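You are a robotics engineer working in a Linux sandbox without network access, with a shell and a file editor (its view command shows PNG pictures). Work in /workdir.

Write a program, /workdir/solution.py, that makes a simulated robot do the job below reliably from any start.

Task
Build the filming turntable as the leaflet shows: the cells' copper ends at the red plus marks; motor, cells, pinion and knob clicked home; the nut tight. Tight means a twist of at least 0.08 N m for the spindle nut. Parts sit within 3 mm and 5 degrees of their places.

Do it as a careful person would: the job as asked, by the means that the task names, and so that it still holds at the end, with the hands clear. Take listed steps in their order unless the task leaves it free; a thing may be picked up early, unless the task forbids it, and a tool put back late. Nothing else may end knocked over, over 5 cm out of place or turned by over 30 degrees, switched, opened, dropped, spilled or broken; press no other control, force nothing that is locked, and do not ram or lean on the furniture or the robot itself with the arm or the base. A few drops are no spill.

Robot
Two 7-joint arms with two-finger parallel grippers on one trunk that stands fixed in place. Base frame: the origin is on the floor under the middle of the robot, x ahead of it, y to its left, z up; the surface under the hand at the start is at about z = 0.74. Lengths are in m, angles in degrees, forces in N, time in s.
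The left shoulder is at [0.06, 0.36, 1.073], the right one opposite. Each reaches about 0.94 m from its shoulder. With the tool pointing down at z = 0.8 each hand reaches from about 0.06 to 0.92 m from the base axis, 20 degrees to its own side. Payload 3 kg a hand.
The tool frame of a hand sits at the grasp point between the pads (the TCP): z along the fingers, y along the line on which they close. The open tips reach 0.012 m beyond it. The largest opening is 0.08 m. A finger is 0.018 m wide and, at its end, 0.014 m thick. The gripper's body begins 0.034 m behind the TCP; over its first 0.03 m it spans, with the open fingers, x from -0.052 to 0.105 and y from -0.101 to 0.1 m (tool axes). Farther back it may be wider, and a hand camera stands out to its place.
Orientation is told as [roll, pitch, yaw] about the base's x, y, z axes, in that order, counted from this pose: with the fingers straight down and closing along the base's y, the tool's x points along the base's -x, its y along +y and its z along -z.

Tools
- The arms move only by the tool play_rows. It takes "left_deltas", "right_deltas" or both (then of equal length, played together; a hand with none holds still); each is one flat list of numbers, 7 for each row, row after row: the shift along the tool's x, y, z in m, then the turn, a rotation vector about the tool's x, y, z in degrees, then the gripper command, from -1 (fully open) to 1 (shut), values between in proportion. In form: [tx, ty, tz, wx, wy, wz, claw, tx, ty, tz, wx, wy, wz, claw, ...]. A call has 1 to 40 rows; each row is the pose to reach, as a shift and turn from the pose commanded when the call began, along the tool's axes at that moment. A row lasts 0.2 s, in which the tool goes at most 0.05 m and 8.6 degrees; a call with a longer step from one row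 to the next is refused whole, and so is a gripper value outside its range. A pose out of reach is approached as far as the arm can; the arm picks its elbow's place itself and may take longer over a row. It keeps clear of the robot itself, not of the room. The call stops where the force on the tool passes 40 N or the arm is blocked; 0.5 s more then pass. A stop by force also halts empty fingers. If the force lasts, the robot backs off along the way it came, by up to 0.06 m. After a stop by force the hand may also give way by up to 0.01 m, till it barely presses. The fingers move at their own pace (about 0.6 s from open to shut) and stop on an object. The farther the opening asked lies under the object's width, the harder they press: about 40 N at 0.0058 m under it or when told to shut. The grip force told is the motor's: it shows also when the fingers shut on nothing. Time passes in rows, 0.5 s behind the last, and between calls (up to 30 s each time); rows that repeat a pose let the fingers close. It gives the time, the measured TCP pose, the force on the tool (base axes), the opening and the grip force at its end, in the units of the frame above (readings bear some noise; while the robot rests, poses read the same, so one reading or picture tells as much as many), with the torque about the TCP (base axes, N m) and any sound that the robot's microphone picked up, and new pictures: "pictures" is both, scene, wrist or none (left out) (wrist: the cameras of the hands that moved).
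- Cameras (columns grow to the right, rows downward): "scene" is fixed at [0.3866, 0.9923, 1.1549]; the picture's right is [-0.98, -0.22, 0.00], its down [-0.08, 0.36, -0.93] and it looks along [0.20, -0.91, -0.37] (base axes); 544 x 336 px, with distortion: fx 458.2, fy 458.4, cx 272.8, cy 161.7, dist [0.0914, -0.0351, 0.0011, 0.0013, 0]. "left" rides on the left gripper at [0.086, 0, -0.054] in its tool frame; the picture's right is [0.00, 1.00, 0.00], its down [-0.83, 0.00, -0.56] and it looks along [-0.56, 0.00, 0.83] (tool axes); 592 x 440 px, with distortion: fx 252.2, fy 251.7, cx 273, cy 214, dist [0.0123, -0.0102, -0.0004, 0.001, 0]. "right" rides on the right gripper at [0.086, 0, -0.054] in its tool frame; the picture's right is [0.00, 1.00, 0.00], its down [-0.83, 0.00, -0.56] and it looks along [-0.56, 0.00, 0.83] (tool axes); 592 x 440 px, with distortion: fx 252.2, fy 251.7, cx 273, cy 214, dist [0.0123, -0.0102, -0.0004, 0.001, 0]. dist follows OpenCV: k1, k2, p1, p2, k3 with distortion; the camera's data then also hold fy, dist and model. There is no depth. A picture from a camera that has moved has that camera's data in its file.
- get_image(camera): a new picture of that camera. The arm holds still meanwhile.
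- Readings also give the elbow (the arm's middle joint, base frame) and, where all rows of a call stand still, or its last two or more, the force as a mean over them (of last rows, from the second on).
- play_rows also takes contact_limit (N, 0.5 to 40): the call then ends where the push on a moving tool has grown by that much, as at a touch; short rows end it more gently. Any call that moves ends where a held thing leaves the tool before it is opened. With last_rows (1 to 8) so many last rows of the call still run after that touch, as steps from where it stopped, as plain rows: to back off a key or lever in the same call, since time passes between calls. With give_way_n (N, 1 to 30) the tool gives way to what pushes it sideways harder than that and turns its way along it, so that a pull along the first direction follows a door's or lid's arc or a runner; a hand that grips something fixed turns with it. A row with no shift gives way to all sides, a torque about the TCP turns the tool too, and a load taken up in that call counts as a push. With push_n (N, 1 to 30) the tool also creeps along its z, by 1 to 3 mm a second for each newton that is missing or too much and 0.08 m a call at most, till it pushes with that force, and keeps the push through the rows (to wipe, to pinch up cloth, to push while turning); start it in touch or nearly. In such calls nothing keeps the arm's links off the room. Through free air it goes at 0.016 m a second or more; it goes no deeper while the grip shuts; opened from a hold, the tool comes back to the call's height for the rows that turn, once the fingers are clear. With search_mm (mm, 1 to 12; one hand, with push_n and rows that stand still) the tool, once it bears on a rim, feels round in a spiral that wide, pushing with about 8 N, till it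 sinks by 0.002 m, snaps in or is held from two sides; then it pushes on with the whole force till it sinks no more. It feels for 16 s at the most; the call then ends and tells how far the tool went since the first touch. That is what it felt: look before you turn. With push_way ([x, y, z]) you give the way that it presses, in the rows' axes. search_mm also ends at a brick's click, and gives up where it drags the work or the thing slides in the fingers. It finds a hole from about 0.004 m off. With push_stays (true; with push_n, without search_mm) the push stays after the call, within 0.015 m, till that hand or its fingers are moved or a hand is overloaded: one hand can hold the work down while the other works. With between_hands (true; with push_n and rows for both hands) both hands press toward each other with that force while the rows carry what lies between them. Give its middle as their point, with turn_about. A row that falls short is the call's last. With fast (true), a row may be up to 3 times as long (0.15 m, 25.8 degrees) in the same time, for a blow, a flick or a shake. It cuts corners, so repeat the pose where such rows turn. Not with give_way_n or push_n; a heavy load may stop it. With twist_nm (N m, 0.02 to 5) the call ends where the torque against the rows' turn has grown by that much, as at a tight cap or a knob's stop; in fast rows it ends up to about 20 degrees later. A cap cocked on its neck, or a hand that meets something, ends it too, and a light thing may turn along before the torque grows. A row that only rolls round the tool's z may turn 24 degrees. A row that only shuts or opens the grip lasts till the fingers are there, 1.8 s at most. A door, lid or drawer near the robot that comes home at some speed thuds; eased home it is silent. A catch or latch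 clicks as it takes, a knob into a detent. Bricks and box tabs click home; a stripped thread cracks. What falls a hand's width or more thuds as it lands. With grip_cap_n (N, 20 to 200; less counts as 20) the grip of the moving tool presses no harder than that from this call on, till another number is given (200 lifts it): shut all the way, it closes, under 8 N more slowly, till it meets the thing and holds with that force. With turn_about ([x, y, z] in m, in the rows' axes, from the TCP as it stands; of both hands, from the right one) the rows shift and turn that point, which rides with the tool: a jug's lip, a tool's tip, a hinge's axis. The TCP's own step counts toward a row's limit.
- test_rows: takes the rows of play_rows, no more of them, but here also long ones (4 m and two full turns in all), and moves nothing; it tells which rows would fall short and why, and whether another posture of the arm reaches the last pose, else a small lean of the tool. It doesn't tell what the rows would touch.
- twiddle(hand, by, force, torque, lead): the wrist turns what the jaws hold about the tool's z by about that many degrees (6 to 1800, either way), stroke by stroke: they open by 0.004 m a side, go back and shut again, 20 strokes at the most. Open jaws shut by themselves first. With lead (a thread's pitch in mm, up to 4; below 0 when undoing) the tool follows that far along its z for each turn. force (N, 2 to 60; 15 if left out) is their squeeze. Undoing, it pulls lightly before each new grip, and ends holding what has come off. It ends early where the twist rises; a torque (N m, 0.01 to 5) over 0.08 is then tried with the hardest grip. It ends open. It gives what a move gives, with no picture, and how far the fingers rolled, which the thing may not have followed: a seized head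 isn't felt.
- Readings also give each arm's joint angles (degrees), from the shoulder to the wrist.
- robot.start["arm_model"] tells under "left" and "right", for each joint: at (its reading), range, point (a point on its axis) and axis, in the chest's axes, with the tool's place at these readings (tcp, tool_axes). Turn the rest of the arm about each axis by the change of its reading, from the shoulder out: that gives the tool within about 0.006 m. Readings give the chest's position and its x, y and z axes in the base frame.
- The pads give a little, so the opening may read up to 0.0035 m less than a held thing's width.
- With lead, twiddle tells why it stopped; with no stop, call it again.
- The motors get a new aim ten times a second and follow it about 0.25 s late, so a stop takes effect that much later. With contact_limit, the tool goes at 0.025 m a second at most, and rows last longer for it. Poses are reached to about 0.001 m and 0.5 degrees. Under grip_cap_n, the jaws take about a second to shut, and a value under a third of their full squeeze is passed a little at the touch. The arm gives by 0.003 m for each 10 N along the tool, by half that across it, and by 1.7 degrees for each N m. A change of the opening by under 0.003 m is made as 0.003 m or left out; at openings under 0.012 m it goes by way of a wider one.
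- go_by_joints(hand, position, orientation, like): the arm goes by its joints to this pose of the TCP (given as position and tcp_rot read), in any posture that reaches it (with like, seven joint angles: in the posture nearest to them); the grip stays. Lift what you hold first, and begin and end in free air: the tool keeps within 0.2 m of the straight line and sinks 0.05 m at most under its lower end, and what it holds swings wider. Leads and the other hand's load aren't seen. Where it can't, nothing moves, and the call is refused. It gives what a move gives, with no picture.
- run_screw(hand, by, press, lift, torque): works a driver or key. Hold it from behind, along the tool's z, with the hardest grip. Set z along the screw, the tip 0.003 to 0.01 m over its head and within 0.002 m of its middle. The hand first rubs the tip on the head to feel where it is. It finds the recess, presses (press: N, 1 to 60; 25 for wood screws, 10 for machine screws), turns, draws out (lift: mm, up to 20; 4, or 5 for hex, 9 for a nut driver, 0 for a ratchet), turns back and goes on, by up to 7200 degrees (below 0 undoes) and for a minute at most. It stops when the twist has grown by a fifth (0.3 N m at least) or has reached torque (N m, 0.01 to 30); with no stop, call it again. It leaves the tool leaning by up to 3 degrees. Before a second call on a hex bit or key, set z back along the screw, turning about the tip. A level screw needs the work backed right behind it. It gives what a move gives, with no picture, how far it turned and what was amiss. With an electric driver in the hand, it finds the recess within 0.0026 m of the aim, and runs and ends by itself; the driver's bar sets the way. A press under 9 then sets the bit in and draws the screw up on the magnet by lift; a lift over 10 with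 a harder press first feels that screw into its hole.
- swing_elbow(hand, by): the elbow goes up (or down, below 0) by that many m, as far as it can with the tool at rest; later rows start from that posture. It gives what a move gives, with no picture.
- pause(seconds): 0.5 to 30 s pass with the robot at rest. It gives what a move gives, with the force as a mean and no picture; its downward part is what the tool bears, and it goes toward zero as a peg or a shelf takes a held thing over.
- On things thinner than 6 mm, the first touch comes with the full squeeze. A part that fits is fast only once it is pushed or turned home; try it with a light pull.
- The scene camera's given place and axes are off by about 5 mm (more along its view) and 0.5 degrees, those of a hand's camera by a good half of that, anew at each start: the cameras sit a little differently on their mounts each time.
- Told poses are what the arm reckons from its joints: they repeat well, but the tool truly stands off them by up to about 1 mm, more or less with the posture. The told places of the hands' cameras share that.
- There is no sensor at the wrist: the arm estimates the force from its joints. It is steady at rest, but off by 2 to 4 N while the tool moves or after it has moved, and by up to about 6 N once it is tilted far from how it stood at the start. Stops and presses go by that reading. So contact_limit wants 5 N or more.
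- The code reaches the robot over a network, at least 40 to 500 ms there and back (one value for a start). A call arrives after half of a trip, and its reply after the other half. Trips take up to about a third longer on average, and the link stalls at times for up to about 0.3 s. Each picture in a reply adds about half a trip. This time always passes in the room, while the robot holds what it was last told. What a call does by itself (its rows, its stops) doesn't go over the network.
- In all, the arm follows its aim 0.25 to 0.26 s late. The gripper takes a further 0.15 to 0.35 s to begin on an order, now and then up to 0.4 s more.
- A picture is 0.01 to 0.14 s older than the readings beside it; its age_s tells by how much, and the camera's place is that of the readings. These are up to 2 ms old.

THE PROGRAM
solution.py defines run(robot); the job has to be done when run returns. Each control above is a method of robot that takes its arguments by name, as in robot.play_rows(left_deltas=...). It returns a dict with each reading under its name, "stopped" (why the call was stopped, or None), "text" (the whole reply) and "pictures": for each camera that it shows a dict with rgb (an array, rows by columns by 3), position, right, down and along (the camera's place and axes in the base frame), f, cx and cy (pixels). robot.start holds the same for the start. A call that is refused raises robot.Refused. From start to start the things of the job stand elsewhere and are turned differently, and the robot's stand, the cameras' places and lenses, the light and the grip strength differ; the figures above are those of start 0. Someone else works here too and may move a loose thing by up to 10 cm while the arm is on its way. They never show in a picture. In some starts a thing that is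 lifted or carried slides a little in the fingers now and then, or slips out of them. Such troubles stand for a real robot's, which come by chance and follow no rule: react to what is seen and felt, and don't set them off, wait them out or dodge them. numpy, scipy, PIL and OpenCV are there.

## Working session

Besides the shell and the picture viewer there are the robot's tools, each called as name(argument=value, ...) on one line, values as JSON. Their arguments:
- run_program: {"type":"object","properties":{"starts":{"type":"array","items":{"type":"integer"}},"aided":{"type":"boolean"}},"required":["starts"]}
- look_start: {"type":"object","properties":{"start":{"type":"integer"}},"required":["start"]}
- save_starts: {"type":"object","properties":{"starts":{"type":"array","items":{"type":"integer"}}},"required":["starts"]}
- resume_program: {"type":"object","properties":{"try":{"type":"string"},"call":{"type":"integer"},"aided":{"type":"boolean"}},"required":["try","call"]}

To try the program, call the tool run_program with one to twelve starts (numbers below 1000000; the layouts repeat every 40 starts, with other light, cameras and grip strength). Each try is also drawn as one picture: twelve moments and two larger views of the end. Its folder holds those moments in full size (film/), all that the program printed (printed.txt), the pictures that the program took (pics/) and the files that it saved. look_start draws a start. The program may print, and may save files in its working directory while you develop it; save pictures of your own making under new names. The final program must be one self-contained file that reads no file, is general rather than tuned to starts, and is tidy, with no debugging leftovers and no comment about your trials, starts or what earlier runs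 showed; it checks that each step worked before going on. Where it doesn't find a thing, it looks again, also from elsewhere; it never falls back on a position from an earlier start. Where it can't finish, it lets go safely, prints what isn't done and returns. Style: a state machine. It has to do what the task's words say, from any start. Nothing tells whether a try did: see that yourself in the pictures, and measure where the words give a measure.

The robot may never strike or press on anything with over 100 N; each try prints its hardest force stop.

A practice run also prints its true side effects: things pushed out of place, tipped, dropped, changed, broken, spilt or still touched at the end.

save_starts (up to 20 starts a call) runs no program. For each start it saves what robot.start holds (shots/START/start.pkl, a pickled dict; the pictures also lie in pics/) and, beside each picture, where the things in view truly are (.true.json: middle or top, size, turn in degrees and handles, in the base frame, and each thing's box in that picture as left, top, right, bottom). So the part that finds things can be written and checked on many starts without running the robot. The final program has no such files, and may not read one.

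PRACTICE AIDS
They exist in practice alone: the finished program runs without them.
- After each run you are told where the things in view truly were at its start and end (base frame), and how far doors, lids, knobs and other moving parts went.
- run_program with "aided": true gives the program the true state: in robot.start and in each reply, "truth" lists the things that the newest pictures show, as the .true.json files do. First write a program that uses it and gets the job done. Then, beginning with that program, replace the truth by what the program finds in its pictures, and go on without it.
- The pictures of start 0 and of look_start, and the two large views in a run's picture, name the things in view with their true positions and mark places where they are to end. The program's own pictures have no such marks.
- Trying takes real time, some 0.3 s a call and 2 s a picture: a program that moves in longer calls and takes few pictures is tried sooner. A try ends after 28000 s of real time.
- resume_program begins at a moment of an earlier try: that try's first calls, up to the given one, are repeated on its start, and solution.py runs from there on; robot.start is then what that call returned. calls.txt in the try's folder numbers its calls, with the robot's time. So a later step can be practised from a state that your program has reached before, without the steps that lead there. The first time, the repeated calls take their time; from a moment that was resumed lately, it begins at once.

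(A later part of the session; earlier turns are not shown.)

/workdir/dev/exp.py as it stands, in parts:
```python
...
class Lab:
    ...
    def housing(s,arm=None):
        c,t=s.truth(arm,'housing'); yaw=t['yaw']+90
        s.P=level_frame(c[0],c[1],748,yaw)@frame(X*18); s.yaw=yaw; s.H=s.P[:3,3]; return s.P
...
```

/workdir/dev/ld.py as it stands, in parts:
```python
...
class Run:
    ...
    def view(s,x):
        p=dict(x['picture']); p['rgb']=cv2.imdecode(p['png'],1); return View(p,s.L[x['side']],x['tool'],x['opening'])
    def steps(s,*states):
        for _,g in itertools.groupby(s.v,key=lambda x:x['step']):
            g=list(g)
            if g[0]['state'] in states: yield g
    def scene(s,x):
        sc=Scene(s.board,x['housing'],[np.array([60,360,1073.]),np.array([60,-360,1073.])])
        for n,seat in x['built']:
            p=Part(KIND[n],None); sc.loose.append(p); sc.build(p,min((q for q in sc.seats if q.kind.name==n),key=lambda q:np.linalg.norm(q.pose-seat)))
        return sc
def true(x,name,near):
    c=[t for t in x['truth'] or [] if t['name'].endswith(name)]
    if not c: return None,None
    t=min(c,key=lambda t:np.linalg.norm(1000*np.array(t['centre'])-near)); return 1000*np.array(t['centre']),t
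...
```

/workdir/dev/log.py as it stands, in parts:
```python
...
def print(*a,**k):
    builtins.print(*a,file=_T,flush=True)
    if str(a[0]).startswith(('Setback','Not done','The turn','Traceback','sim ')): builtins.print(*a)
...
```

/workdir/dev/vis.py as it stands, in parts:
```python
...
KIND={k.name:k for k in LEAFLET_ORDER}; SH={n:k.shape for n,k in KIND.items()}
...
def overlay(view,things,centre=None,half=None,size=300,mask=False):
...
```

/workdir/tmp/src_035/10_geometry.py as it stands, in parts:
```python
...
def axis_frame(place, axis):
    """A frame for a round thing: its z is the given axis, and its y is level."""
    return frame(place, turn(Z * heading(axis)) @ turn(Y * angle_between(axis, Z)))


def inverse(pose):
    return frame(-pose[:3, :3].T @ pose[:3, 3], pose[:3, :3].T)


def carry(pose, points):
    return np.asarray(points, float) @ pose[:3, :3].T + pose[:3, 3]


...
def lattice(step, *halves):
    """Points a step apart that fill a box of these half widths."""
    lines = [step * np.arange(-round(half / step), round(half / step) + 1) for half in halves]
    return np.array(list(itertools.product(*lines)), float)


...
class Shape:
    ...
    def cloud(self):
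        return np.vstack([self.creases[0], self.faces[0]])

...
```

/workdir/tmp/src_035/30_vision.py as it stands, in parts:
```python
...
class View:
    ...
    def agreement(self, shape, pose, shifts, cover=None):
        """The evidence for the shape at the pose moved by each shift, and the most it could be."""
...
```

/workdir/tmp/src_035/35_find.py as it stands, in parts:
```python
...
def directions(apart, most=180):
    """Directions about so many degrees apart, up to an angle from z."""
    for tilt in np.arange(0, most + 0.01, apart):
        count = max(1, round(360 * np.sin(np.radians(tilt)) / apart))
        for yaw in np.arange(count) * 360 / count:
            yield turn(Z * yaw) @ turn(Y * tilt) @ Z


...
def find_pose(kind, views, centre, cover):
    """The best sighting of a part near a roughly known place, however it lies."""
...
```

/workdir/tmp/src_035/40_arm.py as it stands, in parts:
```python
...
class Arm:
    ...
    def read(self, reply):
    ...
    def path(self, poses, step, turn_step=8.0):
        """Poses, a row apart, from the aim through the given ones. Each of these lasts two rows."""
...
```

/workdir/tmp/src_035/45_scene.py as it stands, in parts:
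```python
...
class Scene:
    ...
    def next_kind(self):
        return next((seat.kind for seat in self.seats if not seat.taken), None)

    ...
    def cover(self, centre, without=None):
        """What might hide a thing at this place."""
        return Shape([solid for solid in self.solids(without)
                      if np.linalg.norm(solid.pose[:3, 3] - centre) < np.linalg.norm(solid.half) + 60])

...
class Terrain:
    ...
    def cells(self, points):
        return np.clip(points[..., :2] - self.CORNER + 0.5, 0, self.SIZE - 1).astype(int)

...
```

```bash
cd /workdir && cut -c1-220 runs/035_start102/trace.txt | grep -v '^       ' | head -50; echo; cut -c1-220 runs/035_start106/trace.txt | grep -v '^       ' | head -40; diff tmp/src_033/45_scene.py src/45_scene.py
```

```text
  76 c41 SURVEY  H [675.9  -5.1 748. ] yaw -0.4 board [704.4  -4. ] pla[721 383] pli[ 829 -195] lar[ 804 -318] cel[608 123] cel[564 244] sma[ 503 -151] rol[843 197] rol[705 137] rol[816   5] pin[ 669 -155] nut[ 729 -284]
  99 c49 LOCATE motor [ 579.7 -169.9  761.2] tilt 0 yaw 0  err [-0.3  0.1  0.2] true tilt 0 yaw 126.0
  99 c49 PLAN motor right cost 1.9 lean 0/0 seat w 27 in hand [0.  0.  7.5]
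 114 c55 PICK motor held [0.9 0.  7.3] pitch 0.1 w 26.7 true [0.2 0.  7.5]
Setback: FORCED DROP motor [-15.7 -46.1  97.7]
 123 c59 ALIGN motor MISHAP at [659.8 -51.  845.7] elbow [ 307.9 -275.1 1268. ]
Setback: held thing left the tool
 124 c60 RECOVER motor 
 132 c65 SCOUR motor motor[678.2 -59.3 744.9] true [637. -65. 768.] tilt 90
Setback: that is the knob
 146 c70 LOCATE knob [672.6 -55.9 751.8] tilt 134 yaw 111  err [119.6 233.1  -4.2] true tilt 0 yaw 180.0
Setback: that is the knob
 157 c74 LOCATE knob [ 553.1 -288.5  756. ] tilt 0 yaw 0  err [0.1 0.5 0. ] true tilt 0 yaw 180.0
 192 c94 SURVEY knob H [674.5  -4.5 748.6] yaw 0.1 board [704.4  -4. ] pla[721 383] pli[ 829 -195] lar[ 805 -318] cel[608 121] cel[564 244] sma[ 503 -151] rol[843 197] rol[703 137] rol[815   5] pin[ 669 -155] nut[ 729 -2
 204 c99 SCOUR knob  true [637. -65. 768.] tilt 90
Setback: no motor in sight
 240 c119 SURVEY knob H [674.7  -4.6 749.2] yaw 0.1 board [704.4  -4. ] pla[722 382] pli[ 829 -195] lar[ 805 -318] cel[564 244] cel[606 120] sma[ 504 -151] rol[843 197] rol[705 137] rol[815   5] pin[ 670 -155] nut[ 729 -
 252 c124 SCOUR knob motor[621.5 -65.3 759.2] true [637. -65. 768.] tilt 90
Setback: the motor is not where it was
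 269 c130 LOCATE motor [621.5 -65.3 759.2] tilt 164 yaw -91  err [-15.5  -0.3  -8.8] true tilt 90 yaw 115.0
 304 c150 SURVEY motor H [674.6  -4.4 748.5] yaw 0.2 board [704.4  -4. ] pla[721 382] pli[ 829 -195] lar[ 804 -318] cel[565 244] cel[605 121] sma[ 503 -151] rol[843 197] rol[705 136] rol[816   5] pin[ 670 -155] nut[ 729 
 317 c155 SCOUR motor motor[603.8 -20.2 748.6] true [637. -65. 768.] tilt 90
Setback: the motor is not where it was
 329 c159 LOCATE motor [603.8 -20.2 748.6] tilt 155 yaw -157  err [-33.2  44.8 -19.4] true tilt 90 yaw 115.0
 364 c179 SURVEY motor H [675.   -4.5 748.6] yaw 0.3 board [704.4  -4. ] pla[721 383] pli[ 829 -195] lar[ 805 -318] cel[609 122] cel[561 244] sma[ 503 -151] rol[843 196] rol[705 137] rol[816   5] pin[ 669 -155] nut[ 729 
 376 c184 SCOUR motor motor[605.7   6.  757.1] true [637. -65. 768.] tilt 90
Setback: the motor is not where it was
 389 c189 LOCATE motor [605.7   6.  757.1] tilt 162 yaw 171  err [-31.3  71.  -10.9] true tilt 90 yaw 115.0
 426 c209 SURVEY motor H [674.5  -4.6 748.6] yaw 0.3 board [704.4  -4. ] pla[721 383] pli[ 829 -195] lar[ 805 -318] cel[608 121] cel[565 244] sma[ 503 -151] rol[843 196] rol[705 136] rol[815   5] pin[ 669 -155] nut[ 729 
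 438 c214 SCOUR motor motor[677.5 -57.3 754. ] true [637. -65. 768.] tilt 90
Setback: that is the knob
 458 c222 LOCATE knob [675.5 -57.9 760. ] tilt 125 yaw 79  err [122.5 231.1   4. ] true tilt 0 yaw 180.0
 494 c242 SURVEY knob H [674.7  -4.5 748.4] yaw 0.3 board [704.4  -4. ] pla[722 382] pli[ 829 -195] lar[ 804 -318] cel[605 120] cel[563 244] sma[ 504 -151] rol[843 198] rol[816   5] rol[705 137] pin[ 670 -155] nut[ 729 -
 506 c247 SCOUR knob motor[606.1 -16.7 754.1] true [637. -65. 768.] tilt 90
Setback: the motor is not where it was
 519 c252 LOCATE motor [606.1 -16.7 754.1] tilt 152 yaw -134  err [-30.9  48.3 -13.9] true tilt 90 yaw 115.0
 555 c272 SURVEY motor H [674.5  -4.4 748.6] yaw 0.3 board [704.4  -4. ] pla[721 382] pli[ 829 -195] lar[ 804 -318] cel[565 243] cel[608 122] sma[ 503 -151] rol[843 197] rol[706 137] rol[816   5] pin[ 670 -155] nut[ 729 
 567 c277 SCOUR motor motor[721.7 -57.4 749.6] true [637. -65. 768.] tilt 90
Setback: the motor is not where it was
 581 c282 LOCATE motor [721.7 -57.4 749.6] tilt 145 yaw 26  err [ 84.7   7.6 -18.4] true tilt 90 yaw 115.0
 618 c302 SURVEY motor H [674.5  -4.4 748.7] yaw 0.3 board [704.4  -4. ] pla[722 382] pli[ 829 -195] lar[ 804 -317] cel[609 121] cel[561 244] sma[ 503 -151] rol[843 197] rol[705 137] rol[815   5] pin[ 669 -155] nut[ 729 
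 631 c307 SCOUR motor motor[632.8  33.3 762.4] true [637. -65. 768.] tilt 90
Setback: that is the knob
 640 c311 LOCATE knob [632.4  36.1 754.3] tilt 145 yaw 36  err [ 79.4 325.1  -1.7] true tilt 0 yaw 180.0
 677 c331 SURVEY knob H [674.4  -4.4 748.7] yaw 0.3 board [704.4  -4. ] pla[721 382] pli[ 829 -195] lar[ 804 -318] cel[564 244] cel[608 121] sma[ 503 -151] rol[843 197] rol[704 137] rol[816   5] pin[ 669 -155] nut[ 729 -
 690 c336 SCOUR knob motor[648.5 -30.  757.7] true [637. -65. 768.] tilt 90
Setback: the motor is not where it was
 702 c340 LOCATE motor [648.5 -30.  757.7] tilt 160 yaw -73  err [ 11.5  35.  -10.3] true tilt 90 yaw 115.0
 736 c360 SURVEY motor H [674.4  -4.4 748.6] yaw 0.2 board [704.4  -4. ] pla[722 382] pli[ 829 -195] lar[ 805 -318] cel[564 244] cel[605 120] sma[ 503 -151] rol[843 197] rol[704 137] rol[817   5] pin[ 670 -155] nut[ 729 
 750 c365 SCOUR motor motor[676.2 -57.9 755.9] true [637. -65. 768.] tilt 90

  62 c42 SURVEY  H [625.4  94.9 748. ] yaw -0.0 board [655.   95.1] pla[746 444] pli[757 -47] lar[ 723 -235] cel[592 305] cel[501 262] sma[509 -79] rol[771  34] rol[754 183] rol[657 283] pin[620 -55] nut[ 626 -247] mot[ 
  73 c46 LOCATE motor [ 497.5 -144.8  760.2] tilt 0 yaw 0  err [ 0.5  0.2 -0.8] true tilt 0 yaw 119.0
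  82 c49 PLAN motor right cost 2.5 lean 0/0 seat w 27 in hand [0.  0.  7.5]
  93 c56 PICK motor held [-0.1  0.   7.7] pitch -0.1 w 27.0 true [ 0.5 -0.5  6.8]
Setback: FORCED DROP motor [ -0.2 -52.8  86.4]
 100 c60 ALIGN motor MISHAP at [625.2  42.1 834.4] elbow [ 288.  -209.2 1252.1]
Setback: held thing left the tool
 102 c61 RECOVER motor 
 106 c65 SCOUR motor motor[617.1  44.1 754.2] true [632.  45. 772.] tilt 65
Setback: the motor is not where it was
 116 c69 LOCATE motor [617.1  44.1 754.2] tilt 173 yaw -147  err [-14.9  -0.9 -17.8] true tilt 65 yaw 49.0
 144 c89 SURVEY motor H [624.8  95.  748.4] yaw -0.0 board [655.   95.1] pla[745 443] pli[757 -47] lar[ 724 -235] cel[594 303] cel[501 262] sma[509 -79] rol[771  34] rol[753 183] rol[657 283] pin[620 -55] nut[ 626 -247] 
Setback: the motor is not where it was
 161 c96 LOCATE motor [ 835.3 -136.7  754.7] tilt 0 yaw 0  err [ 203.3 -181.7  -17.3] true tilt 65 yaw 49.0
 189 c116 SURVEY motor H [625.1  94.9 747.8] yaw -0.0 board [655.   95.1] pla[746 444] pli[757 -48] lar[ 723 -235] cel[501 263] cel[581 303] sma[509 -79] rol[753 182] rol[657 283] rol[771  34] pin[620 -55] nut[ 626 -247]
 199 c121 SCOUR motor motor[579.1 151.6 779.3] true [632.  45. 772.] tilt 65
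Setback: the motor is not where it was
 208 c126 LOCATE motor [579.1 151.6 779.3] tilt 169 yaw 115  err [-52.9 106.6   7.3] true tilt 65 yaw 49.0
 236 c146 SURVEY motor H [625.3  95.  747.6] yaw -0.0 board [655.   95.1] pla[747 443] pli[757 -47] lar[ 723 -235] cel[594 303] cel[500 263] sma[509 -79] rol[771  34] rol[754 182] rol[658 283] pin[620 -55] nut[ 626 -247]
 247 c151 SCOUR motor motor[ 836.  -136.7  754. ] true [632.  45. 772.] tilt 65
Setback: the motor is not where it was
 262 c157 LOCATE motor [ 836.  -136.7  754. ] tilt 0 yaw 0  err [ 204.  -181.7  -18. ] true tilt 65 yaw 49.0
 288 c177 SURVEY motor H [625.1  94.7 747.4] yaw 0.0 board [655.   95.1] pla[745 443] pli[757 -47] lar[ 723 -235] cel[594 303] cel[501 262] sma[509 -79] rol[754 182] rol[771  34] rol[657 283] pin[619 -56] nut[ 626 -247] 
 298 c182 SCOUR motor motor[559.1 114.6 750.7] true [632.  45. 772.] tilt 65
Setback: that is the knob
 308 c187 LOCATE knob [541.5 113.6 761.8] tilt 121 yaw -10  err [-55.5 408.6   5.8] true tilt 0 yaw 50.0
Setback: that is the knob
 324 c195 LOCATE knob [ 596.6 -294.8  755.7] tilt 0 yaw 0  err [-0.4  0.2 -0.3] true tilt 0 yaw 50.0
Setback: the motor is not where it was
 335 c201 LOCATE motor [541.5 113.6 761.8] tilt 121 yaw -10  err [-90.5  68.6 -10.2] true tilt 65 yaw 49.0
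 363 c221 SURVEY motor H [625.   94.8 747.3] yaw 0.1 board [655.   95.1] pla[746 443] pli[757 -47] lar[ 723 -235] cel[594 303] cel[501 262] sma[509 -79] rol[770  33] rol[753 182] rol[657 283] pin[619 -56] nut[ 626 -247] 
 372 c226 SCOUR motor motor[ 835.9 -136.   754.7] true [632.  45. 772.] tilt 65
Setback: the motor is not where it was
 391 c235 LOCATE motor [ 835.9 -136.   754.7] tilt 0 yaw 0  err [ 203.9 -181.   -17.3] true tilt 65 yaw 49.0
 418 c255 SURVEY motor H [625.3  95.  747.6] yaw -0.0 board [655.   95.1] pla[746 444] pli[757 -47] lar[ 724 -235] cel[594 303] cel[501 263] sma[509 -79] rol[754 182] rol[772  34] rol[657 283] pin[621 -55] mot[ 626 -247]
Setback: that is the nut
 432 c262 LOCATE nut [ 626.5 -247.3  754.4] tilt 0 yaw 0  err [-0.5 -0.3  0.4] true tilt 0 yaw 79.0
 458 c282 SURVEY nut H [624.8  95.  748. ] yaw -0.1 board [655.   95.1] pla[747 443] pli[757 -47] lar[ 723 -235] cel[593 305] cel[501 262] sma[509 -79] rol[754 182] rol[773  34] rol[657 283] pin[620 -55] nut[ 626 -247] k
 468 c287 SCOUR nut motor[690.6 116.9 752.6] true [632.  45. 772.] tilt 65
Setback: that is the knob
32c32,33
<         self.bench = ((np.min([np.linalg.norm(PLAN - shoulder[:2], axis=2) for shoulder in shoulders], axis=0) < 920)
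---
>         reach = np.min([np.linalg.norm(PLAN - shoulder[:2], axis=2) for shoulder in shoulders], axis=0)
>         self.bench = ((reach < 920) & (PLAN[..., 0] > 300)
45a47,49
>     def in_housing(self, place):
>         return np.linalg.norm((place - self.housing[:3, 3])[:2]) < 130
> 
49a54,56
>     def least_doubt(self, kind):
>         return min((self.doubt(kind, part.pose[:3, 3]) for part in self.loose if part.kind is kind), default=np.inf)
> 
105,107c112,114
<         known = Shape([solid for solid in self.fixtures() + self.assembly.at(self.housing) if solid.paint in family]
<                       + [solid for part in self.loose for solid in part.kind.shape.at(part.pose)]
<                       + LEAFLET.at(self.board))
---
>         fixed = self.fixtures() + self.assembly.at(self.housing) + LEAFLET.at(self.board)
>         known = Shape([solid for solid in fixed if solid.paint in (*family, 'many')]
>                       + [solid for part in self.loose for solid in part.kind.shape.at(part.pose)])
119c126
<         rises = (0, 20, 40) if np.linalg.norm((place - self.housing[:3, 3])[:2]) < 130 else (0,)
---
>         rises = (0, 20, 40) if self.in_housing(place) else (0,)
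125c132
<         """The likeliest pose of a grey or black part in or on the housing, where it makes no blob."""
---
>         """The best sighting of a grey or black part in or on the housing, where it makes no blob."""
130d136
<         views = best_views(views, middle, 2, 80)
134,135c140,142
<             found.append((scores.max(), axis_frame(spots[scores.argmax()], axis)))
<         return max(found, key=lambda pair: pair[0])[1]
---
>             found.append((scores.max(), spots[scores.argmax()]))
>         centre = max(found, key=lambda pair: pair[0])[1]
>         return find_pose(kind, views, centre, self.cover(centre))
150,157d156
< 
<         kind = self.next_kind()
<         others = [part for part in self.loose if part.kind is not kind]
<         doubt = min((self.doubt(kind, part.pose[:3, 3]) for part in self.loose if part.kind is kind), default=9)
<         if kind and kind.paint in NEUTRALS and doubt:
<             inside = Part(kind, self.search_housing(kind, views))
<             if self.doubt(kind, inside.pose[:3, 3]) < doubt:
<                 self.loose = others + [inside]
```

```bash
cd /workdir && cat > tmp/scour.py <<'EOF'
exec(open('/workdir/dev/ld.py').read())
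ims=[]
for d in ['035_start102','035_start106']:
    R=Run('runs/'+d)
    for n,g in enumerate(R.steps('SCOUR')):
        if n>1: break
        V=[R.view(x) for x in g]; sc=R.scene(g[-1]); kind=KIND['motor']
        c,t=true(g[-1],'motor',0)
        terrain, spots = sc.terrain(), carry(sc.housing, lattice(3, 126, 90, 0))
        spots[:, 2] = terrain.widened[(*terrain.cells(spots).T, 3)] + np.ptp(kind.shape.cloud[:, 2]) / 2
        spots = np.vstack([spots, carry(sc.housing @ kind.seats[0], lattice(1.5, 3, 3, 9))])
        middle, found = sc.housing[:3, 3] + Z * 25, []
        for axis in directions(30, 180):
            scores = sum(view.agreement(kind.shape, axis_frame(middle, axis), spots - middle)[0] for view in V)
            found.append((scores.max()-np.median(scores), scores.max(), spots[scores.argmax()],axis))
        found.sort(key=lambda f:-f[0])
        print(d,n,'true',c,t['tilt'],t['yaw'])
        for f in found[:4]: print('   ',f)
        s=find_pose(kind,V,c,sc.cover(c)); print('  at truth',s.evidence,s.quality,s.pose[:3,3],s.pose[:3,2])
        s2=find_pose(kind,V,found[0][2],sc.cover(found[0][2])); print('  at found',s2.evidence,s2.quality,s2.pose[:3,3],s2.pose[:3,2])
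        for v in V: ims.append(overlay(v,[(kind.shape,s.pose),(kind.shape,s2.pose)],sc.housing[:3,3]+Z*20,120,450))
cv2.imwrite('tmp/o.png',np.vstack([np.hstack(ims[i:i+4]) for i in (0,4)])[...,::-1])
EOF
python3 tmp/scour.py
```

```text
035_start102 0 true [637. -65. 768.] 90 115.0
    (np.float32(298.3654), np.float32(178.57306), array([672.45, -60.04, 757.98]), array([ 0.,  0., -1.]))
    (np.float32(287.1916), np.float32(191.90878), array([673.96, -58.55, 757.98]), array([ 0.5 ,  0.  , -0.87]))
    (np.float32(272.80457), np.float32(155.029), array([636.44, -61.77, 766.83]), array([-0.87, -0.5 ,  0.  ]))
    (np.float32(272.5198), np.float32(184.2059), array([673.96, -58.55, 757.98]), array([-0.5 ,  0.  ,  0.87]))
  at truth 126.231766 0.18457338990764535 [621.97 -61.4  762.74] [ 0.22 -0.1  -0.97]
  at found 162.01868 0.33435148812326715 [677.43 -59.05 744.85] [ 0.1  -0.1  -0.99]
035_start102 1 true [637. -65. 768.] 90 115.0
    (np.float32(321.58038), np.float32(217.29855), array([674.61, -58.03, 758.51]), array([ 0.25, -0.43, -0.87]))
    (np.float32(303.02576), np.float32(209.18913), array([673.11, -56.54, 760.01]), array([-0.25,  0.43,  0.87]))
    (np.float32(298.99567), np.float32(170.37968), array([671.6 , -53.54, 758.52]), array([ 0.,  0., -1.]))
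    (np.float32(286.2398), np.float32(186.8022), array([673.1 , -53.53, 758.52]), array([ 0.5 ,  0.  , -0.87]))
  at truth 152.44312 0.21989875906019776 [640.   -59.72 765.18] [-0.83 -0.5  -0.26]
  at found 140.39774 0.29561411007691013 [675.72 -56.16 747.55] [ 0.07  0.02 -1.  ]
035_start106 0 true [632.  45. 772.] 65 49.0
    (np.float32(265.87674), np.float32(170.75516), array([631.41,  46.93, 772.85]), array([0.87, 0.  , 0.5 ]))
    (np.float32(252.50035), np.float32(142.11282), array([628.41,  45.93, 771.5 ]), array([-0.87,  0.  , -0.5 ]))
    (np.float32(245.3953), np.float32(142.25906), array([623.91,  42.93, 758.  ]), array([0., 0., 1.]))
    (np.float32(244.10526), np.float32(124.9836), array([622.41,  42.93, 758.  ]), array([ 0.,  0., -1.]))
  at truth 281.67267 0.4194680342352835 [631.59  44.67 771.61] [0.9  0.08 0.44]
  at found 282.63937 0.420901783104461 [631.59  44.67 771.63] [0.9  0.08 0.44]
035_start106 1 true [632.  45. 772.] 65 49.0
    (np.float32(266.3288), np.float32(139.11415), array([577.11, 148.96, 783.86]), array([ 0.,  0., -1.]))
    (np.float32(238.13005), np.float32(142.22034), array([622.05,  44.39, 757.61]), array([ 0.5 ,  0.  , -0.87]))
    (np.float32(237.4804), np.float32(122.82454), array([583.11, 148.95, 783.85]), array([ 0.25,  0.43, -0.87]))
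    (np.float32(234.18112), np.float32(122.19587), array([688.07,  97.87, 766.52]), array([ 0.7 , -0.51, -0.5 ]))
  at truth 152.08173 0.22914300795762266 [616.82  39.51 760.13] [ 0.15 -0.4  -0.91]
  at found 171.88303 0.23570033170156976 [579.02 151.61 779.24] [-0.08  0.17 -0.98]
```

View /workdir/tmp/o.png

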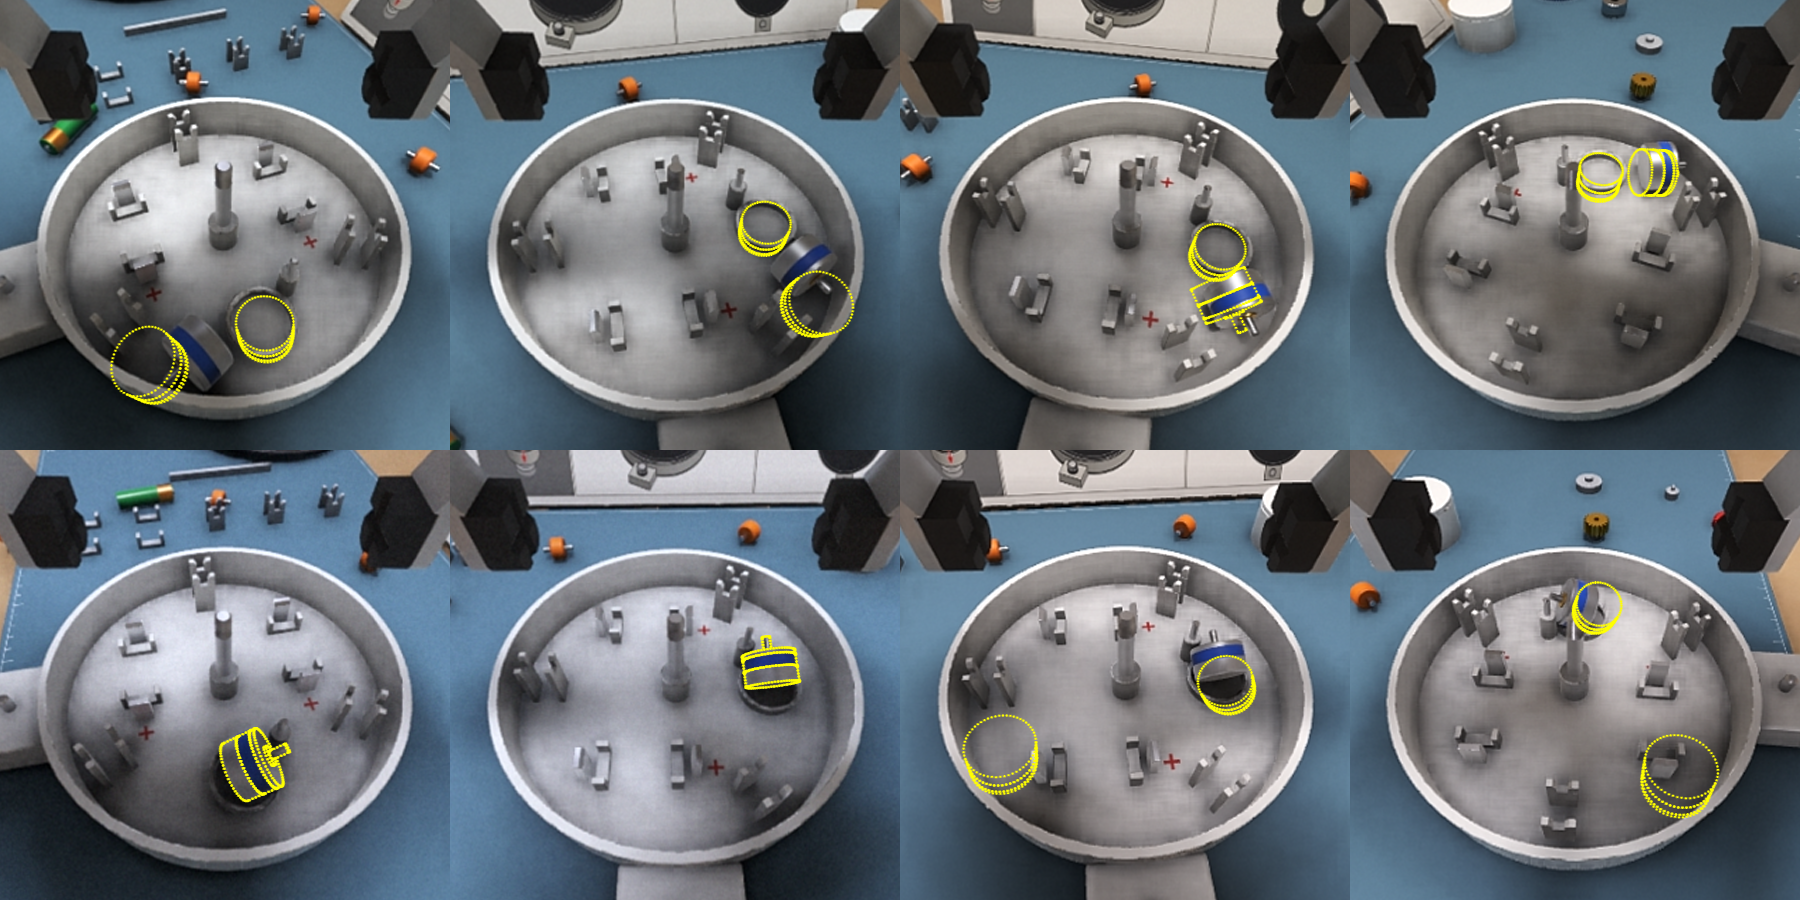

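```bash
cd /workdir && cat > tmp/cases.py <<'EOF'
exec(open('/workdir/dev/ld.py').read())
import os
out=[]
for d in sorted(glob.glob('runs/03[345]_*')+glob.glob('runs/02[789]_*')):
    if not os.path.exists(d+'/log.pkl'): continue
    R=Run(d)
    for g in R.steps('SCOUR','LOCATE'):
        x=g[-1]; H=x['housing']; built=[n for n,_ in x['built']]
        sc=R.scene(x); nk=sc.next_kind()
        if nk is None: continue
        c,t=true(x,nk.name,H[:3,3] if x['state']=='SCOUR' else x['part'][:3,3])
        if c is None or np.linalg.norm((c-H[:3,3])[:2])>130: continue
        off=np.linalg.norm(x['part'][:3,3]-c) if x['part'] is not None else -1
        print(d[5:],x['step'],x['state'],nk.name,carry(inverse(H),c).round(),t['tilt'],t['yaw'],'aim off %.0f'%off)
        out.append((d,x['step'],x['state'],nk.name,off))
pickle.dump(out,open('tmp/cases.pkl','wb'))
EOF
python3 tmp/cases.py | awk '{k=$1" "$3" "$4" "$5$6$7$8; n[k]++; if(n[k]<=2) print}'
```

```text
027_start53 69 LOCATE roller [125. -16.   8.] 0 -112.0 aim off 2
027_start71 18 LOCATE cell [-30. 124.  10.] 11 -90.0 aim off 5
027_start74 71 LOCATE roller [ 47. 118.   8.] 0 -179.0 aim off 2
028_start41 134 LOCATE plinth [ 2.  1. 58.] 0 114.0 aim off 1
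028_start46 62 LOCATE roller [-103.   76.    7.] 0 121.0 aim off 1
028_start46 114 LOCATE nut [ 1.  1. 61.] 0 -159.0 aim off 1
028_start50 106 LOCATE nut [-95. -83.   6.] 0 -170.0 aim off 1
028_start51 83 LOCATE roller [ 32. 120.   8.] 0 -26.0 aim off 3
028_start51 87 LOCATE roller [-93.  88.   8.] 0 -64.0 aim off 6
028_start56 90 LOCATE knob [ -54. -108.    8.] 0 25.0 aim off 1
028_start78 71 LOCATE roller [ 25. 115.   8.] 0 -140.0 aim off 2
029_start57 42 LOCATE small gear [ -32. -119.    6.] 0 -92.0 aim off 1
029_start57 82 LOCATE roller [-98.  64.   8.] 0 160.0 aim off 1
029_start59 23 LOCATE cell [-84.  94.   8.] 9 -60.0 aim off 2
029_start59 75 LOCATE roller [114. -46.   8.] 0 5.0 aim off 1
029_start60 59 LOCATE roller [-92. -76.   8.] 0 -119.0 aim off 1
029_start60 79 LOCATE roller [-94.  65.   7.] 0 -20.0 aim off 1
029_start61 68 LOCATE roller [110. -20.   8.] 0 -87.0 aim off 64
029_start61 79 LOCATE roller [111. -19.   8.] 0 -87.0 aim off 0
029_start62 16 LOCATE cell [-96.  85.   7.] 9 -40.0 aim off 1
029_start62 85 LOCATE roller [-94. -75.   8.] 0 42.0 aim off 1
029_start63 67 LOCATE roller [  7. 124.   8.] 0 -173.0 aim off 1
029_start63 86 LOCATE roller [-88. -75.   8.] 157 6.0 aim off 5
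029_start63 114 LOCATE nut [-94. -76.   6.] 0 163.0 aim off 1
029_start64 75 LOCATE roller [ 28. 124.   8.] 0 144.0 aim off 2
029_start64 79 LOCATE roller [-93. -77.   8.] 0 -124.0 aim off 1
029_start67 15 LOCATE cell [ -60. -115.    7.] 9 20.0 aim off 1
029_start69 96 LOCATE roller [ 75. -98.   8.] 157 -171.0 aim off 54
029_start69 99 LOCATE roller [ 75. -98.   7.] 157 -171.0 aim off 2
033_start101 89 LOCATE roller [111. -16.   8.] 0 -87.0 aim off 1
033_start101 145 LOCATE nut [ 41. -98.   5.] 0 -123.0 aim off 9
033_start76 55 LOCATE large gear [23. 65. 43.] 1 -20.0 aim off 1
033_start76 75 LOCATE roller [116.  41.   8.] 0 78.0 aim off 2
033_start76 102 LOCATE knob [-69.  -0.  15.] 180 -52.0 aim off 407
033_start76 105 LOCATE knob [-69.  -0.  15.] 180 -52.0 aim off 432
033_start80 18 LOCATE cell [  1. -24.  13.] 63 174.0 aim off 1
033_start80 144 LOCATE plinth [39. 31. 57.] 0 -33.0 aim off 2
033_start83 57 LOCATE large gear [-29.  45.  26.] 26 153.0 aim off 16
033_start83 96 LOCATE roller [-39. -34.  13.] 113 18.0 aim off 6
033_start83 99 LOCATE roller [-39. -34.  13.] 113 18.0 aim off 3
033_start83 110 LOCATE roller [-39. -34.  14.] 113 18.0 aim off 8
033_start83 113 LOCATE roller [-39. -34.  14.] 113 18.0 aim off 3
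033_start83 127 LOCATE roller [-0. 69. 31.] 0 90.0 aim off 82
033_start83 130 LOCATE roller [-0. 69. 31.] 0 90.0 aim off 84
033_start83 133 LOCATE roller [-61. -38.  31.] 0 -150.0 aim off 291
033_start83 136 LOCATE roller [-40. -34.  14.] 113 18.0 aim off 7
033_start83 139 LOCATE roller [-40. -34.  14.] 113 18.0 aim off 3
033_start86 38 LOCATE pinion [23. 10. 14.] 90 -104.0 aim off 20
033_start86 41 LOCATE pinion [23. 10. 14.] 90 -104.0 aim off 3
033_start86 52 LOCATE pinion [22.  9. 14.] 90 -104.0 aim off 27
033_start86 55 LOCATE pinion [22.  9. 14.] 90 -104.0 aim off 27
033_start90 10 LOCATE motor [  1. -52.  19.] 0 -40.0 aim off 2
033_start90 43 LOCATE pinion [   3. -115.    3.] 0 -74.0 aim off 2
033_start90 121 LOCATE platter [  28. -125.   32.] 15 102.0 aim off 15
033_start90 133 LOCATE nut [-94. -85.   6.] 0 -170.0 aim off 1
033_start93 25 LOCATE cell [-14. -28.  14.] 27 172.0 aim off 3
033_start93 41 LOCATE cell [-14. -22.  13.] 10 172.0 aim off 11
033_start93 47 LOCATE cell [-11. -22.  15.] 9 174.0 aim off 4
033_start93 74 LOCATE small gear [70. 12. 13.] 0 101.0 aim off 2
033_start93 77 LOCATE small gear [70. 12. 13.] 0 101.0 aim off 2
033_start93 98 LOCATE large gear [  1. -32.  56.] 33 100.0 aim off 15
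033_start93 126 LOCATE roller [  14. -129.    8.] 0 -99.0 aim off 2
034_start102 10 LOCATE motor [  4. -48.  20.] 90 140.0 aim off 9
034_start102 26 LOCATE cell [-94.  85.   7.] 9 -40.0 aim off 1
034_start102 53 LOCATE pinion [25. 13. 10.] 0 -20.0 aim off 1
034_start102 105 LOCATE roller [-95. -75.   8.] 0 -124.0 aim off 1
034_start102 120 LOCATE knob [-67.   4.  13.] 180 43.0 aim off 398
034_start102 123 LOCATE knob [-67.   4.  13.] 180 43.0 aim off 167
034_start102 130 LOCATE knob [-94. -77.   8.] 180 58.0 aim off 2
034_start102 138 LOCATE knob [-98.  84.   8.] 0 3.0 aim off 6
034_start103 41 LOCATE pinion [ 17. -75.  10.] 0 -85.0 aim off 2
034_start103 44 LOCATE pinion [ 16. -74.  10.] 0 -85.0 aim off 1
034_start103 47 LOCATE pinion [ 16. -74.  10.] 0 -85.0 aim off 2
034_start103 55 LOCATE pinion [ 17. -75.  10.] 0 -85.0 aim off 2
034_start103 72 LOCATE pinion [ 17. -74.  10.] 0 -85.0 aim off 157
034_start103 75 LOCATE pinion [ 18. -74.  10.] 0 -85.0 aim off 2
034_start104 10 LOCATE motor [24. 16. 19.] 0 145.0 aim off 1
034_start104 14 LOCATE motor [-95.  84.  13.] 0 -155.0 aim off 1
034_start104 45 LOCATE pinion [20. 13. 11.] 180 -170.0 aim off 3
034_start104 48 LOCATE pinion [19. 13. 10.] 180 -170.0 aim off 1
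034_start104 51 LOCATE pinion [20. 15. 10.] 180 -170.0 aim off 2
034_start104 54 LOCATE pinion [20. 15. 10.] 180 -170.0 aim off 2
034_start104 109 LOCATE roller [ 27. 124.   8.] 0 144.0 aim off 4
034_start104 113 LOCATE roller [-94. -76.   7.] 0 -124.0 aim off 2
034_start104 147 LOCATE nut [13. 73. 48.] 0 -173.0 aim off 321
034_start104 150 LOCATE nut [12. 73. 48.] 0 -173.0 aim off 1
034_start105 38 LOCATE pinion [13. 13. 14.] 36 -10.0 aim off 2
034_start105 45 LOCATE pinion [  0. -51.  29.] 0 23.0 aim off 1
034_start105 58 LOCATE small gear [ 13. -15.  14.] 140 106.0 aim off 7
034_start105 62 LOCATE small gear [ -51. -103.    6.] 180 33.0 aim off 15
034_start105 66 LOCATE small gear [-53. -97.   6.] 180 -121.0 aim off 13
034_start105 70 LOCATE small gear [-54. -97.   6.] 180 98.0 aim off 11
034_start105 132 LOCATE small gear [-93. -62.   5.] 180 -167.0 aim off 10
034_start105 138 LOCATE small gear [-92. -63.   5.] 180 -166.0 aim off 8
034_start76 58 LOCATE large gear [29. 49. 39.] 14 -25.0 aim off 2
034_start76 78 LOCATE roller [116.  41.   8.] 0 78.0 aim off 2
034_start76 82 LOCATE roller [ -63. -108.    8.] 0 69.0 aim off 1
034_start76 105 LOCATE knob [-25.   3.  39.] 0 -126.0 aim off 436
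034_start76 108 LOCATE knob [-26.   3.  39.] 0 -126.0 aim off 97
034_start76 111 LOCATE knob [-26.   3.  39.] 0 -126.0 aim off 2
034_start83 42 LOCATE small gear [ -15. -129.    6.] 0 96.0 aim off 3
034_start83 57 LOCATE large gear [-58. -12.  39.] 16 -159.0 aim off 3
034_start83 96 LOCATE roller [-39. -53.  13.] 0 -60.0 aim off 3
034_start86 38 LOCATE pinion [25. 15. 10.] 0 -21.0 aim off 3
034_start86 61 LOCATE large gear [ -22. -121.    6.] 0 -6.0 aim off 1
034_start86 107 LOCATE knob [-38.   1.  34.] 20 11.0 aim off 446
034_start86 110 LOCATE knob [-38.   1.  34.] 20 11.0 aim off 454
034_start86 116 LOCATE knob [-38.   0.  35.] 20 11.0 aim off 452
034_start86 119 LOCATE knob [-38.   0.  35.] 20 11.0 aim off 452
034_start86 128 LOCATE knob [-38.   1.  35.] 20 11.0 aim off 70
034_start86 130 LOCATE knob [-38.   1.  35.] 20 11.0 aim off 310
034_start93 25 LOCATE cell [ 14. -20.  13.] 11 -174.0 aim off 15
034_start93 40 LOCATE cell [ 13. -18.  13.] 8 -174.0 aim off 1
034_start93 44 LOCATE cell [ 14. -20.  13.] 9 -173.0 aim off 8
034_start93 47 LOCATE cell [ 13. -18.  13.] 9 -173.0 aim off 2
034_start93 52 LOCATE cell [ 14. -19.  13.] 9 -173.0 aim off 1
034_start93 61 LOCATE cell [ 14. -17.  13.] 9 -173.0 aim off 1
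034_start93 66 LOCATE cell [ 13. -19.  14.] 9 -173.0 aim off 5
034_start93 80 LOCATE cell [ 14. -19.  14.] 9 -173.0 aim off 2
034_start93 84 LOCATE cell [ 16. -20.  13.] 9 -175.0 aim off 8
034_start93 88 LOCATE cell [ 15. -17.  13.] 27 -175.0 aim off 7
034_start93 91 LOCATE cell [ 13. -15.  13.] 27 -175.0 aim off 2
035_start102 8 SCOUR motor [-38. -60.  20.] 90 115.0 aim off 120
035_start102 10 LOCATE motor [-38. -60.  20.] 90 115.0 aim off 48
035_start102 12 LOCATE motor [-38. -60.  20.] 90 115.0 aim off 238
035_start102 14 SCOUR motor [-38. -60.  20.] 90 115.0 aim off 239
035_start102 17 SCOUR motor [-38. -60.  19.] 90 115.0 aim off 239
035_start102 31 LOCATE motor [-39. -60.  20.] 90 115.0 aim off 44
035_start102 37 SCOUR motor [-38. -60.  19.] 90 115.0 aim off 59
035_start102 43 LOCATE motor [-39. -60.  20.] 90 115.0 aim off 99
035_start105 38 LOCATE pinion [-19.  38.  10.] 180 -93.0 aim off 2
035_start105 53 LOCATE small gear [ 22. -16.  12.] 180 92.0 aim off 6
035_start105 57 LOCATE small gear [ 22. -16.  12.] 180 92.0 aim off 1
035_start105 64 LOCATE small gear [ 21. -17.  12.] 180 92.0 aim off 1
035_start105 91 LOCATE large gear [-26.  52.  38.] 15 -25.0 aim off 3
035_start105 126 LOCATE roller [-23.  62.  14.] 67 128.0 aim off 2
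035_start105 130 LOCATE roller [-23.  62.  14.] 67 128.0 aim off 1
035_start105 136 LOCATE roller [-23.  61.  14.] 67 128.0 aim off 1
035_start105 150 LOCATE roller [-23.  61.  14.] 67 128.0 aim off 0
035_start105 155 LOCATE roller [ 1. 70. 30.] 0 -90.0 aim off 84
035_start105 158 LOCATE roller [-60. -35.  30.] 0 30.0 aim off 345
035_start105 161 LOCATE roller [-60. -35.  30.] 0 30.0 aim off 40
035_start105 164 LOCATE roller [-22.  62.  13.] 67 128.0 aim off 2
035_start106 8 SCOUR motor [  7. -50.  24.] 65 49.0 aim off 233
035_start106 10 LOCATE motor [  8. -50.  24.] 65 49.0 aim off 23
035_start106 13 LOCATE motor [  7. -50.  24.] 65 49.0 aim off 273
035_start106 15 SCOUR motor [  7. -50.  24.] 65 49.0 aim off 273
035_start106 17 LOCATE motor [  7. -50.  24.] 65 49.0 aim off 119
035_start106 21 LOCATE motor [  8. -50.  24.] 65 49.0 aim off 274
035_start106 31 SCOUR motor [  7. -50.  25.] 65 49.0 aim off 114
035_start106 40 LOCATE motor [  6. -50.  24.] 65 49.0 aim off 95
035_start106 48 LOCATE motor [  6. -50.  24.] 65 49.0 aim off 293
035_start107 8 SCOUR motor [  0. -53.  20.] 0 78.0 aim off 233
035_start107 10 LOCATE motor [ -0. -52.  20.] 0 78.0 aim off 1
035_start107 66 LOCATE small gear [   9. -108.    5.] 0 42.0 aim off 1
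035_start108 22 LOCATE cell [-35. -22.  13.] 7 163.0 aim off 2
035_start108 38 LOCATE cell [-92. -85.   7.] 9 20.0 aim off 2
035_start108 107 LOCATE roller [ 40. -44.  14.] 180 -11.0 aim off 1
035_start108 110 LOCATE roller [ 41. -44.  14.] 180 -11.0 aim off 1
035_start108 113 LOCATE roller [ 41. -44.  14.] 180 -11.0 aim off 1
035_start108 121 LOCATE roller [ 39. -43.  14.] 180 -11.0 aim off 1
035_start108 124 LOCATE roller [ 39. -44.  14.] 180 -11.0 aim off 1
035_start108 130 LOCATE roller [ 41. -43.  14.] 180 -11.0 aim off 1
035_start108 135 LOCATE roller [-62. -35.  30.] 0 30.0 aim off 38
035_start108 138 LOCATE roller [ 39. -43.  14.] 180 -11.0 aim off 44
035_start108 141 LOCATE roller [-61. -35.  30.] 0 30.0 aim off 70
035_start108 144 LOCATE roller [ 40. -43.  14.] 180 -11.0 aim off 1
035_start109 22 LOCATE cell [-38. -66.  14.] 38 -30.0 aim off 3
035_start109 37 LOCATE cell [-37. -65.  13.] 24 -30.0 aim off 3
035_start109 40 LOCATE cell [-38. -65.  13.] 24 -30.0 aim off 1
035_start109 43 LOCATE cell [-37. -65.  13.] 24 -30.0 aim off 1
035_start109 48 LOCATE cell [-36. -65.  14.] 24 -30.0 aim off 3
035_start109 51 LOCATE cell [-38. -66.  13.] 24 -30.0 aim off 1
035_start109 54 LOCATE cell [-38. -66.  13.] 24 -30.0 aim off 2
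035_start109 62 LOCATE cell [-36. -65.  13.] 24 -30.0 aim off 3
035_start109 71 LOCATE cell [-37. -66.  13.] 24 -30.0 aim off 1
035_start109 76 LOCATE cell [-36. -65.  13.] 24 -30.0 aim off 2
035_start109 79 LOCATE cell [-37. -64.  13.] 24 -30.0 aim off 1
035_start109 85 LOCATE cell [-38. -65.  13.] 24 -30.0 aim off 1
035_start76 55 LOCATE large gear [56. 33. 38.] 14 -60.0 aim off 3
035_start76 75 LOCATE roller [115.  41.   8.] 0 78.0 aim off 2
035_start76 79 LOCATE roller [ -65. -107.    8.] 0 72.0 aim off 1
035_start76 100 SCOUR knob [-21.  -4.  41.] 88 -94.0 aim off 316
035_start76 102 LOCATE knob [-20.  -2.  41.] 88 -94.0 aim off 44
035_start76 105 LOCATE knob [-20.  -2.  41.] 88 -94.0 aim off 39
035_start76 108 LOCATE knob [-20.  -2.  42.] 88 -94.0 aim off 407
035_start76 111 LOCATE knob [-21.  -2.  42.] 88 -94.0 aim off 406
035_start76 114 LOCATE knob [-20.  -2.  42.] 88 -94.0 aim off 254
035_start76 117 LOCATE knob [-21.  -2.  42.] 88 -94.0 aim off 103
035_start76 119 SCOUR knob [-20.  -2.  42.] 88 -94.0 aim off 103
035_start76 126 SCOUR knob [-21.  -2.  42.] 88 -94.0 aim off 383
035_start76 128 LOCATE knob [-21.  -3.  41.] 88 -94.0 aim off 251
035_start76 133 SCOUR knob [-21.  -2.  42.] 88 -94.0 aim off 104
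035_start76 135 LOCATE knob [-21.  -2.  41.] 88 -94.0 aim off 1
035_start86 38 LOCATE pinion [-26.  52.   9.] 0 157.0 aim off 3
035_start86 41 LOCATE pinion [-26.  53.  10.] 0 157.0 aim off 3
035_start86 45 LOCATE pinion [-100.  -64.    4.] 0 117.0 aim off 3
035_start86 98 LOCATE large gear [ -21. -127.    7.] 180 39.0 aim off 12
035_start86 104 LOCATE large gear [ -31. -121.    7.] 180 37.0 aim off 10
035_start86 108 LOCATE large gear [ -33. -123.    7.] 180 38.0 aim off 7
035_start86 112 LOCATE large gear [ -32. -122.    7.] 180 37.0 aim off 4
035_start86 116 LOCATE large gear [ -33. -123.    7.] 180 37.0 aim off 7
035_start86 122 LOCATE large gear [ -33. -121.    7.] 180 37.0 aim off 8
035_start86 126 LOCATE large gear [ -33. -121.    7.] 180 37.0 aim off 7
```

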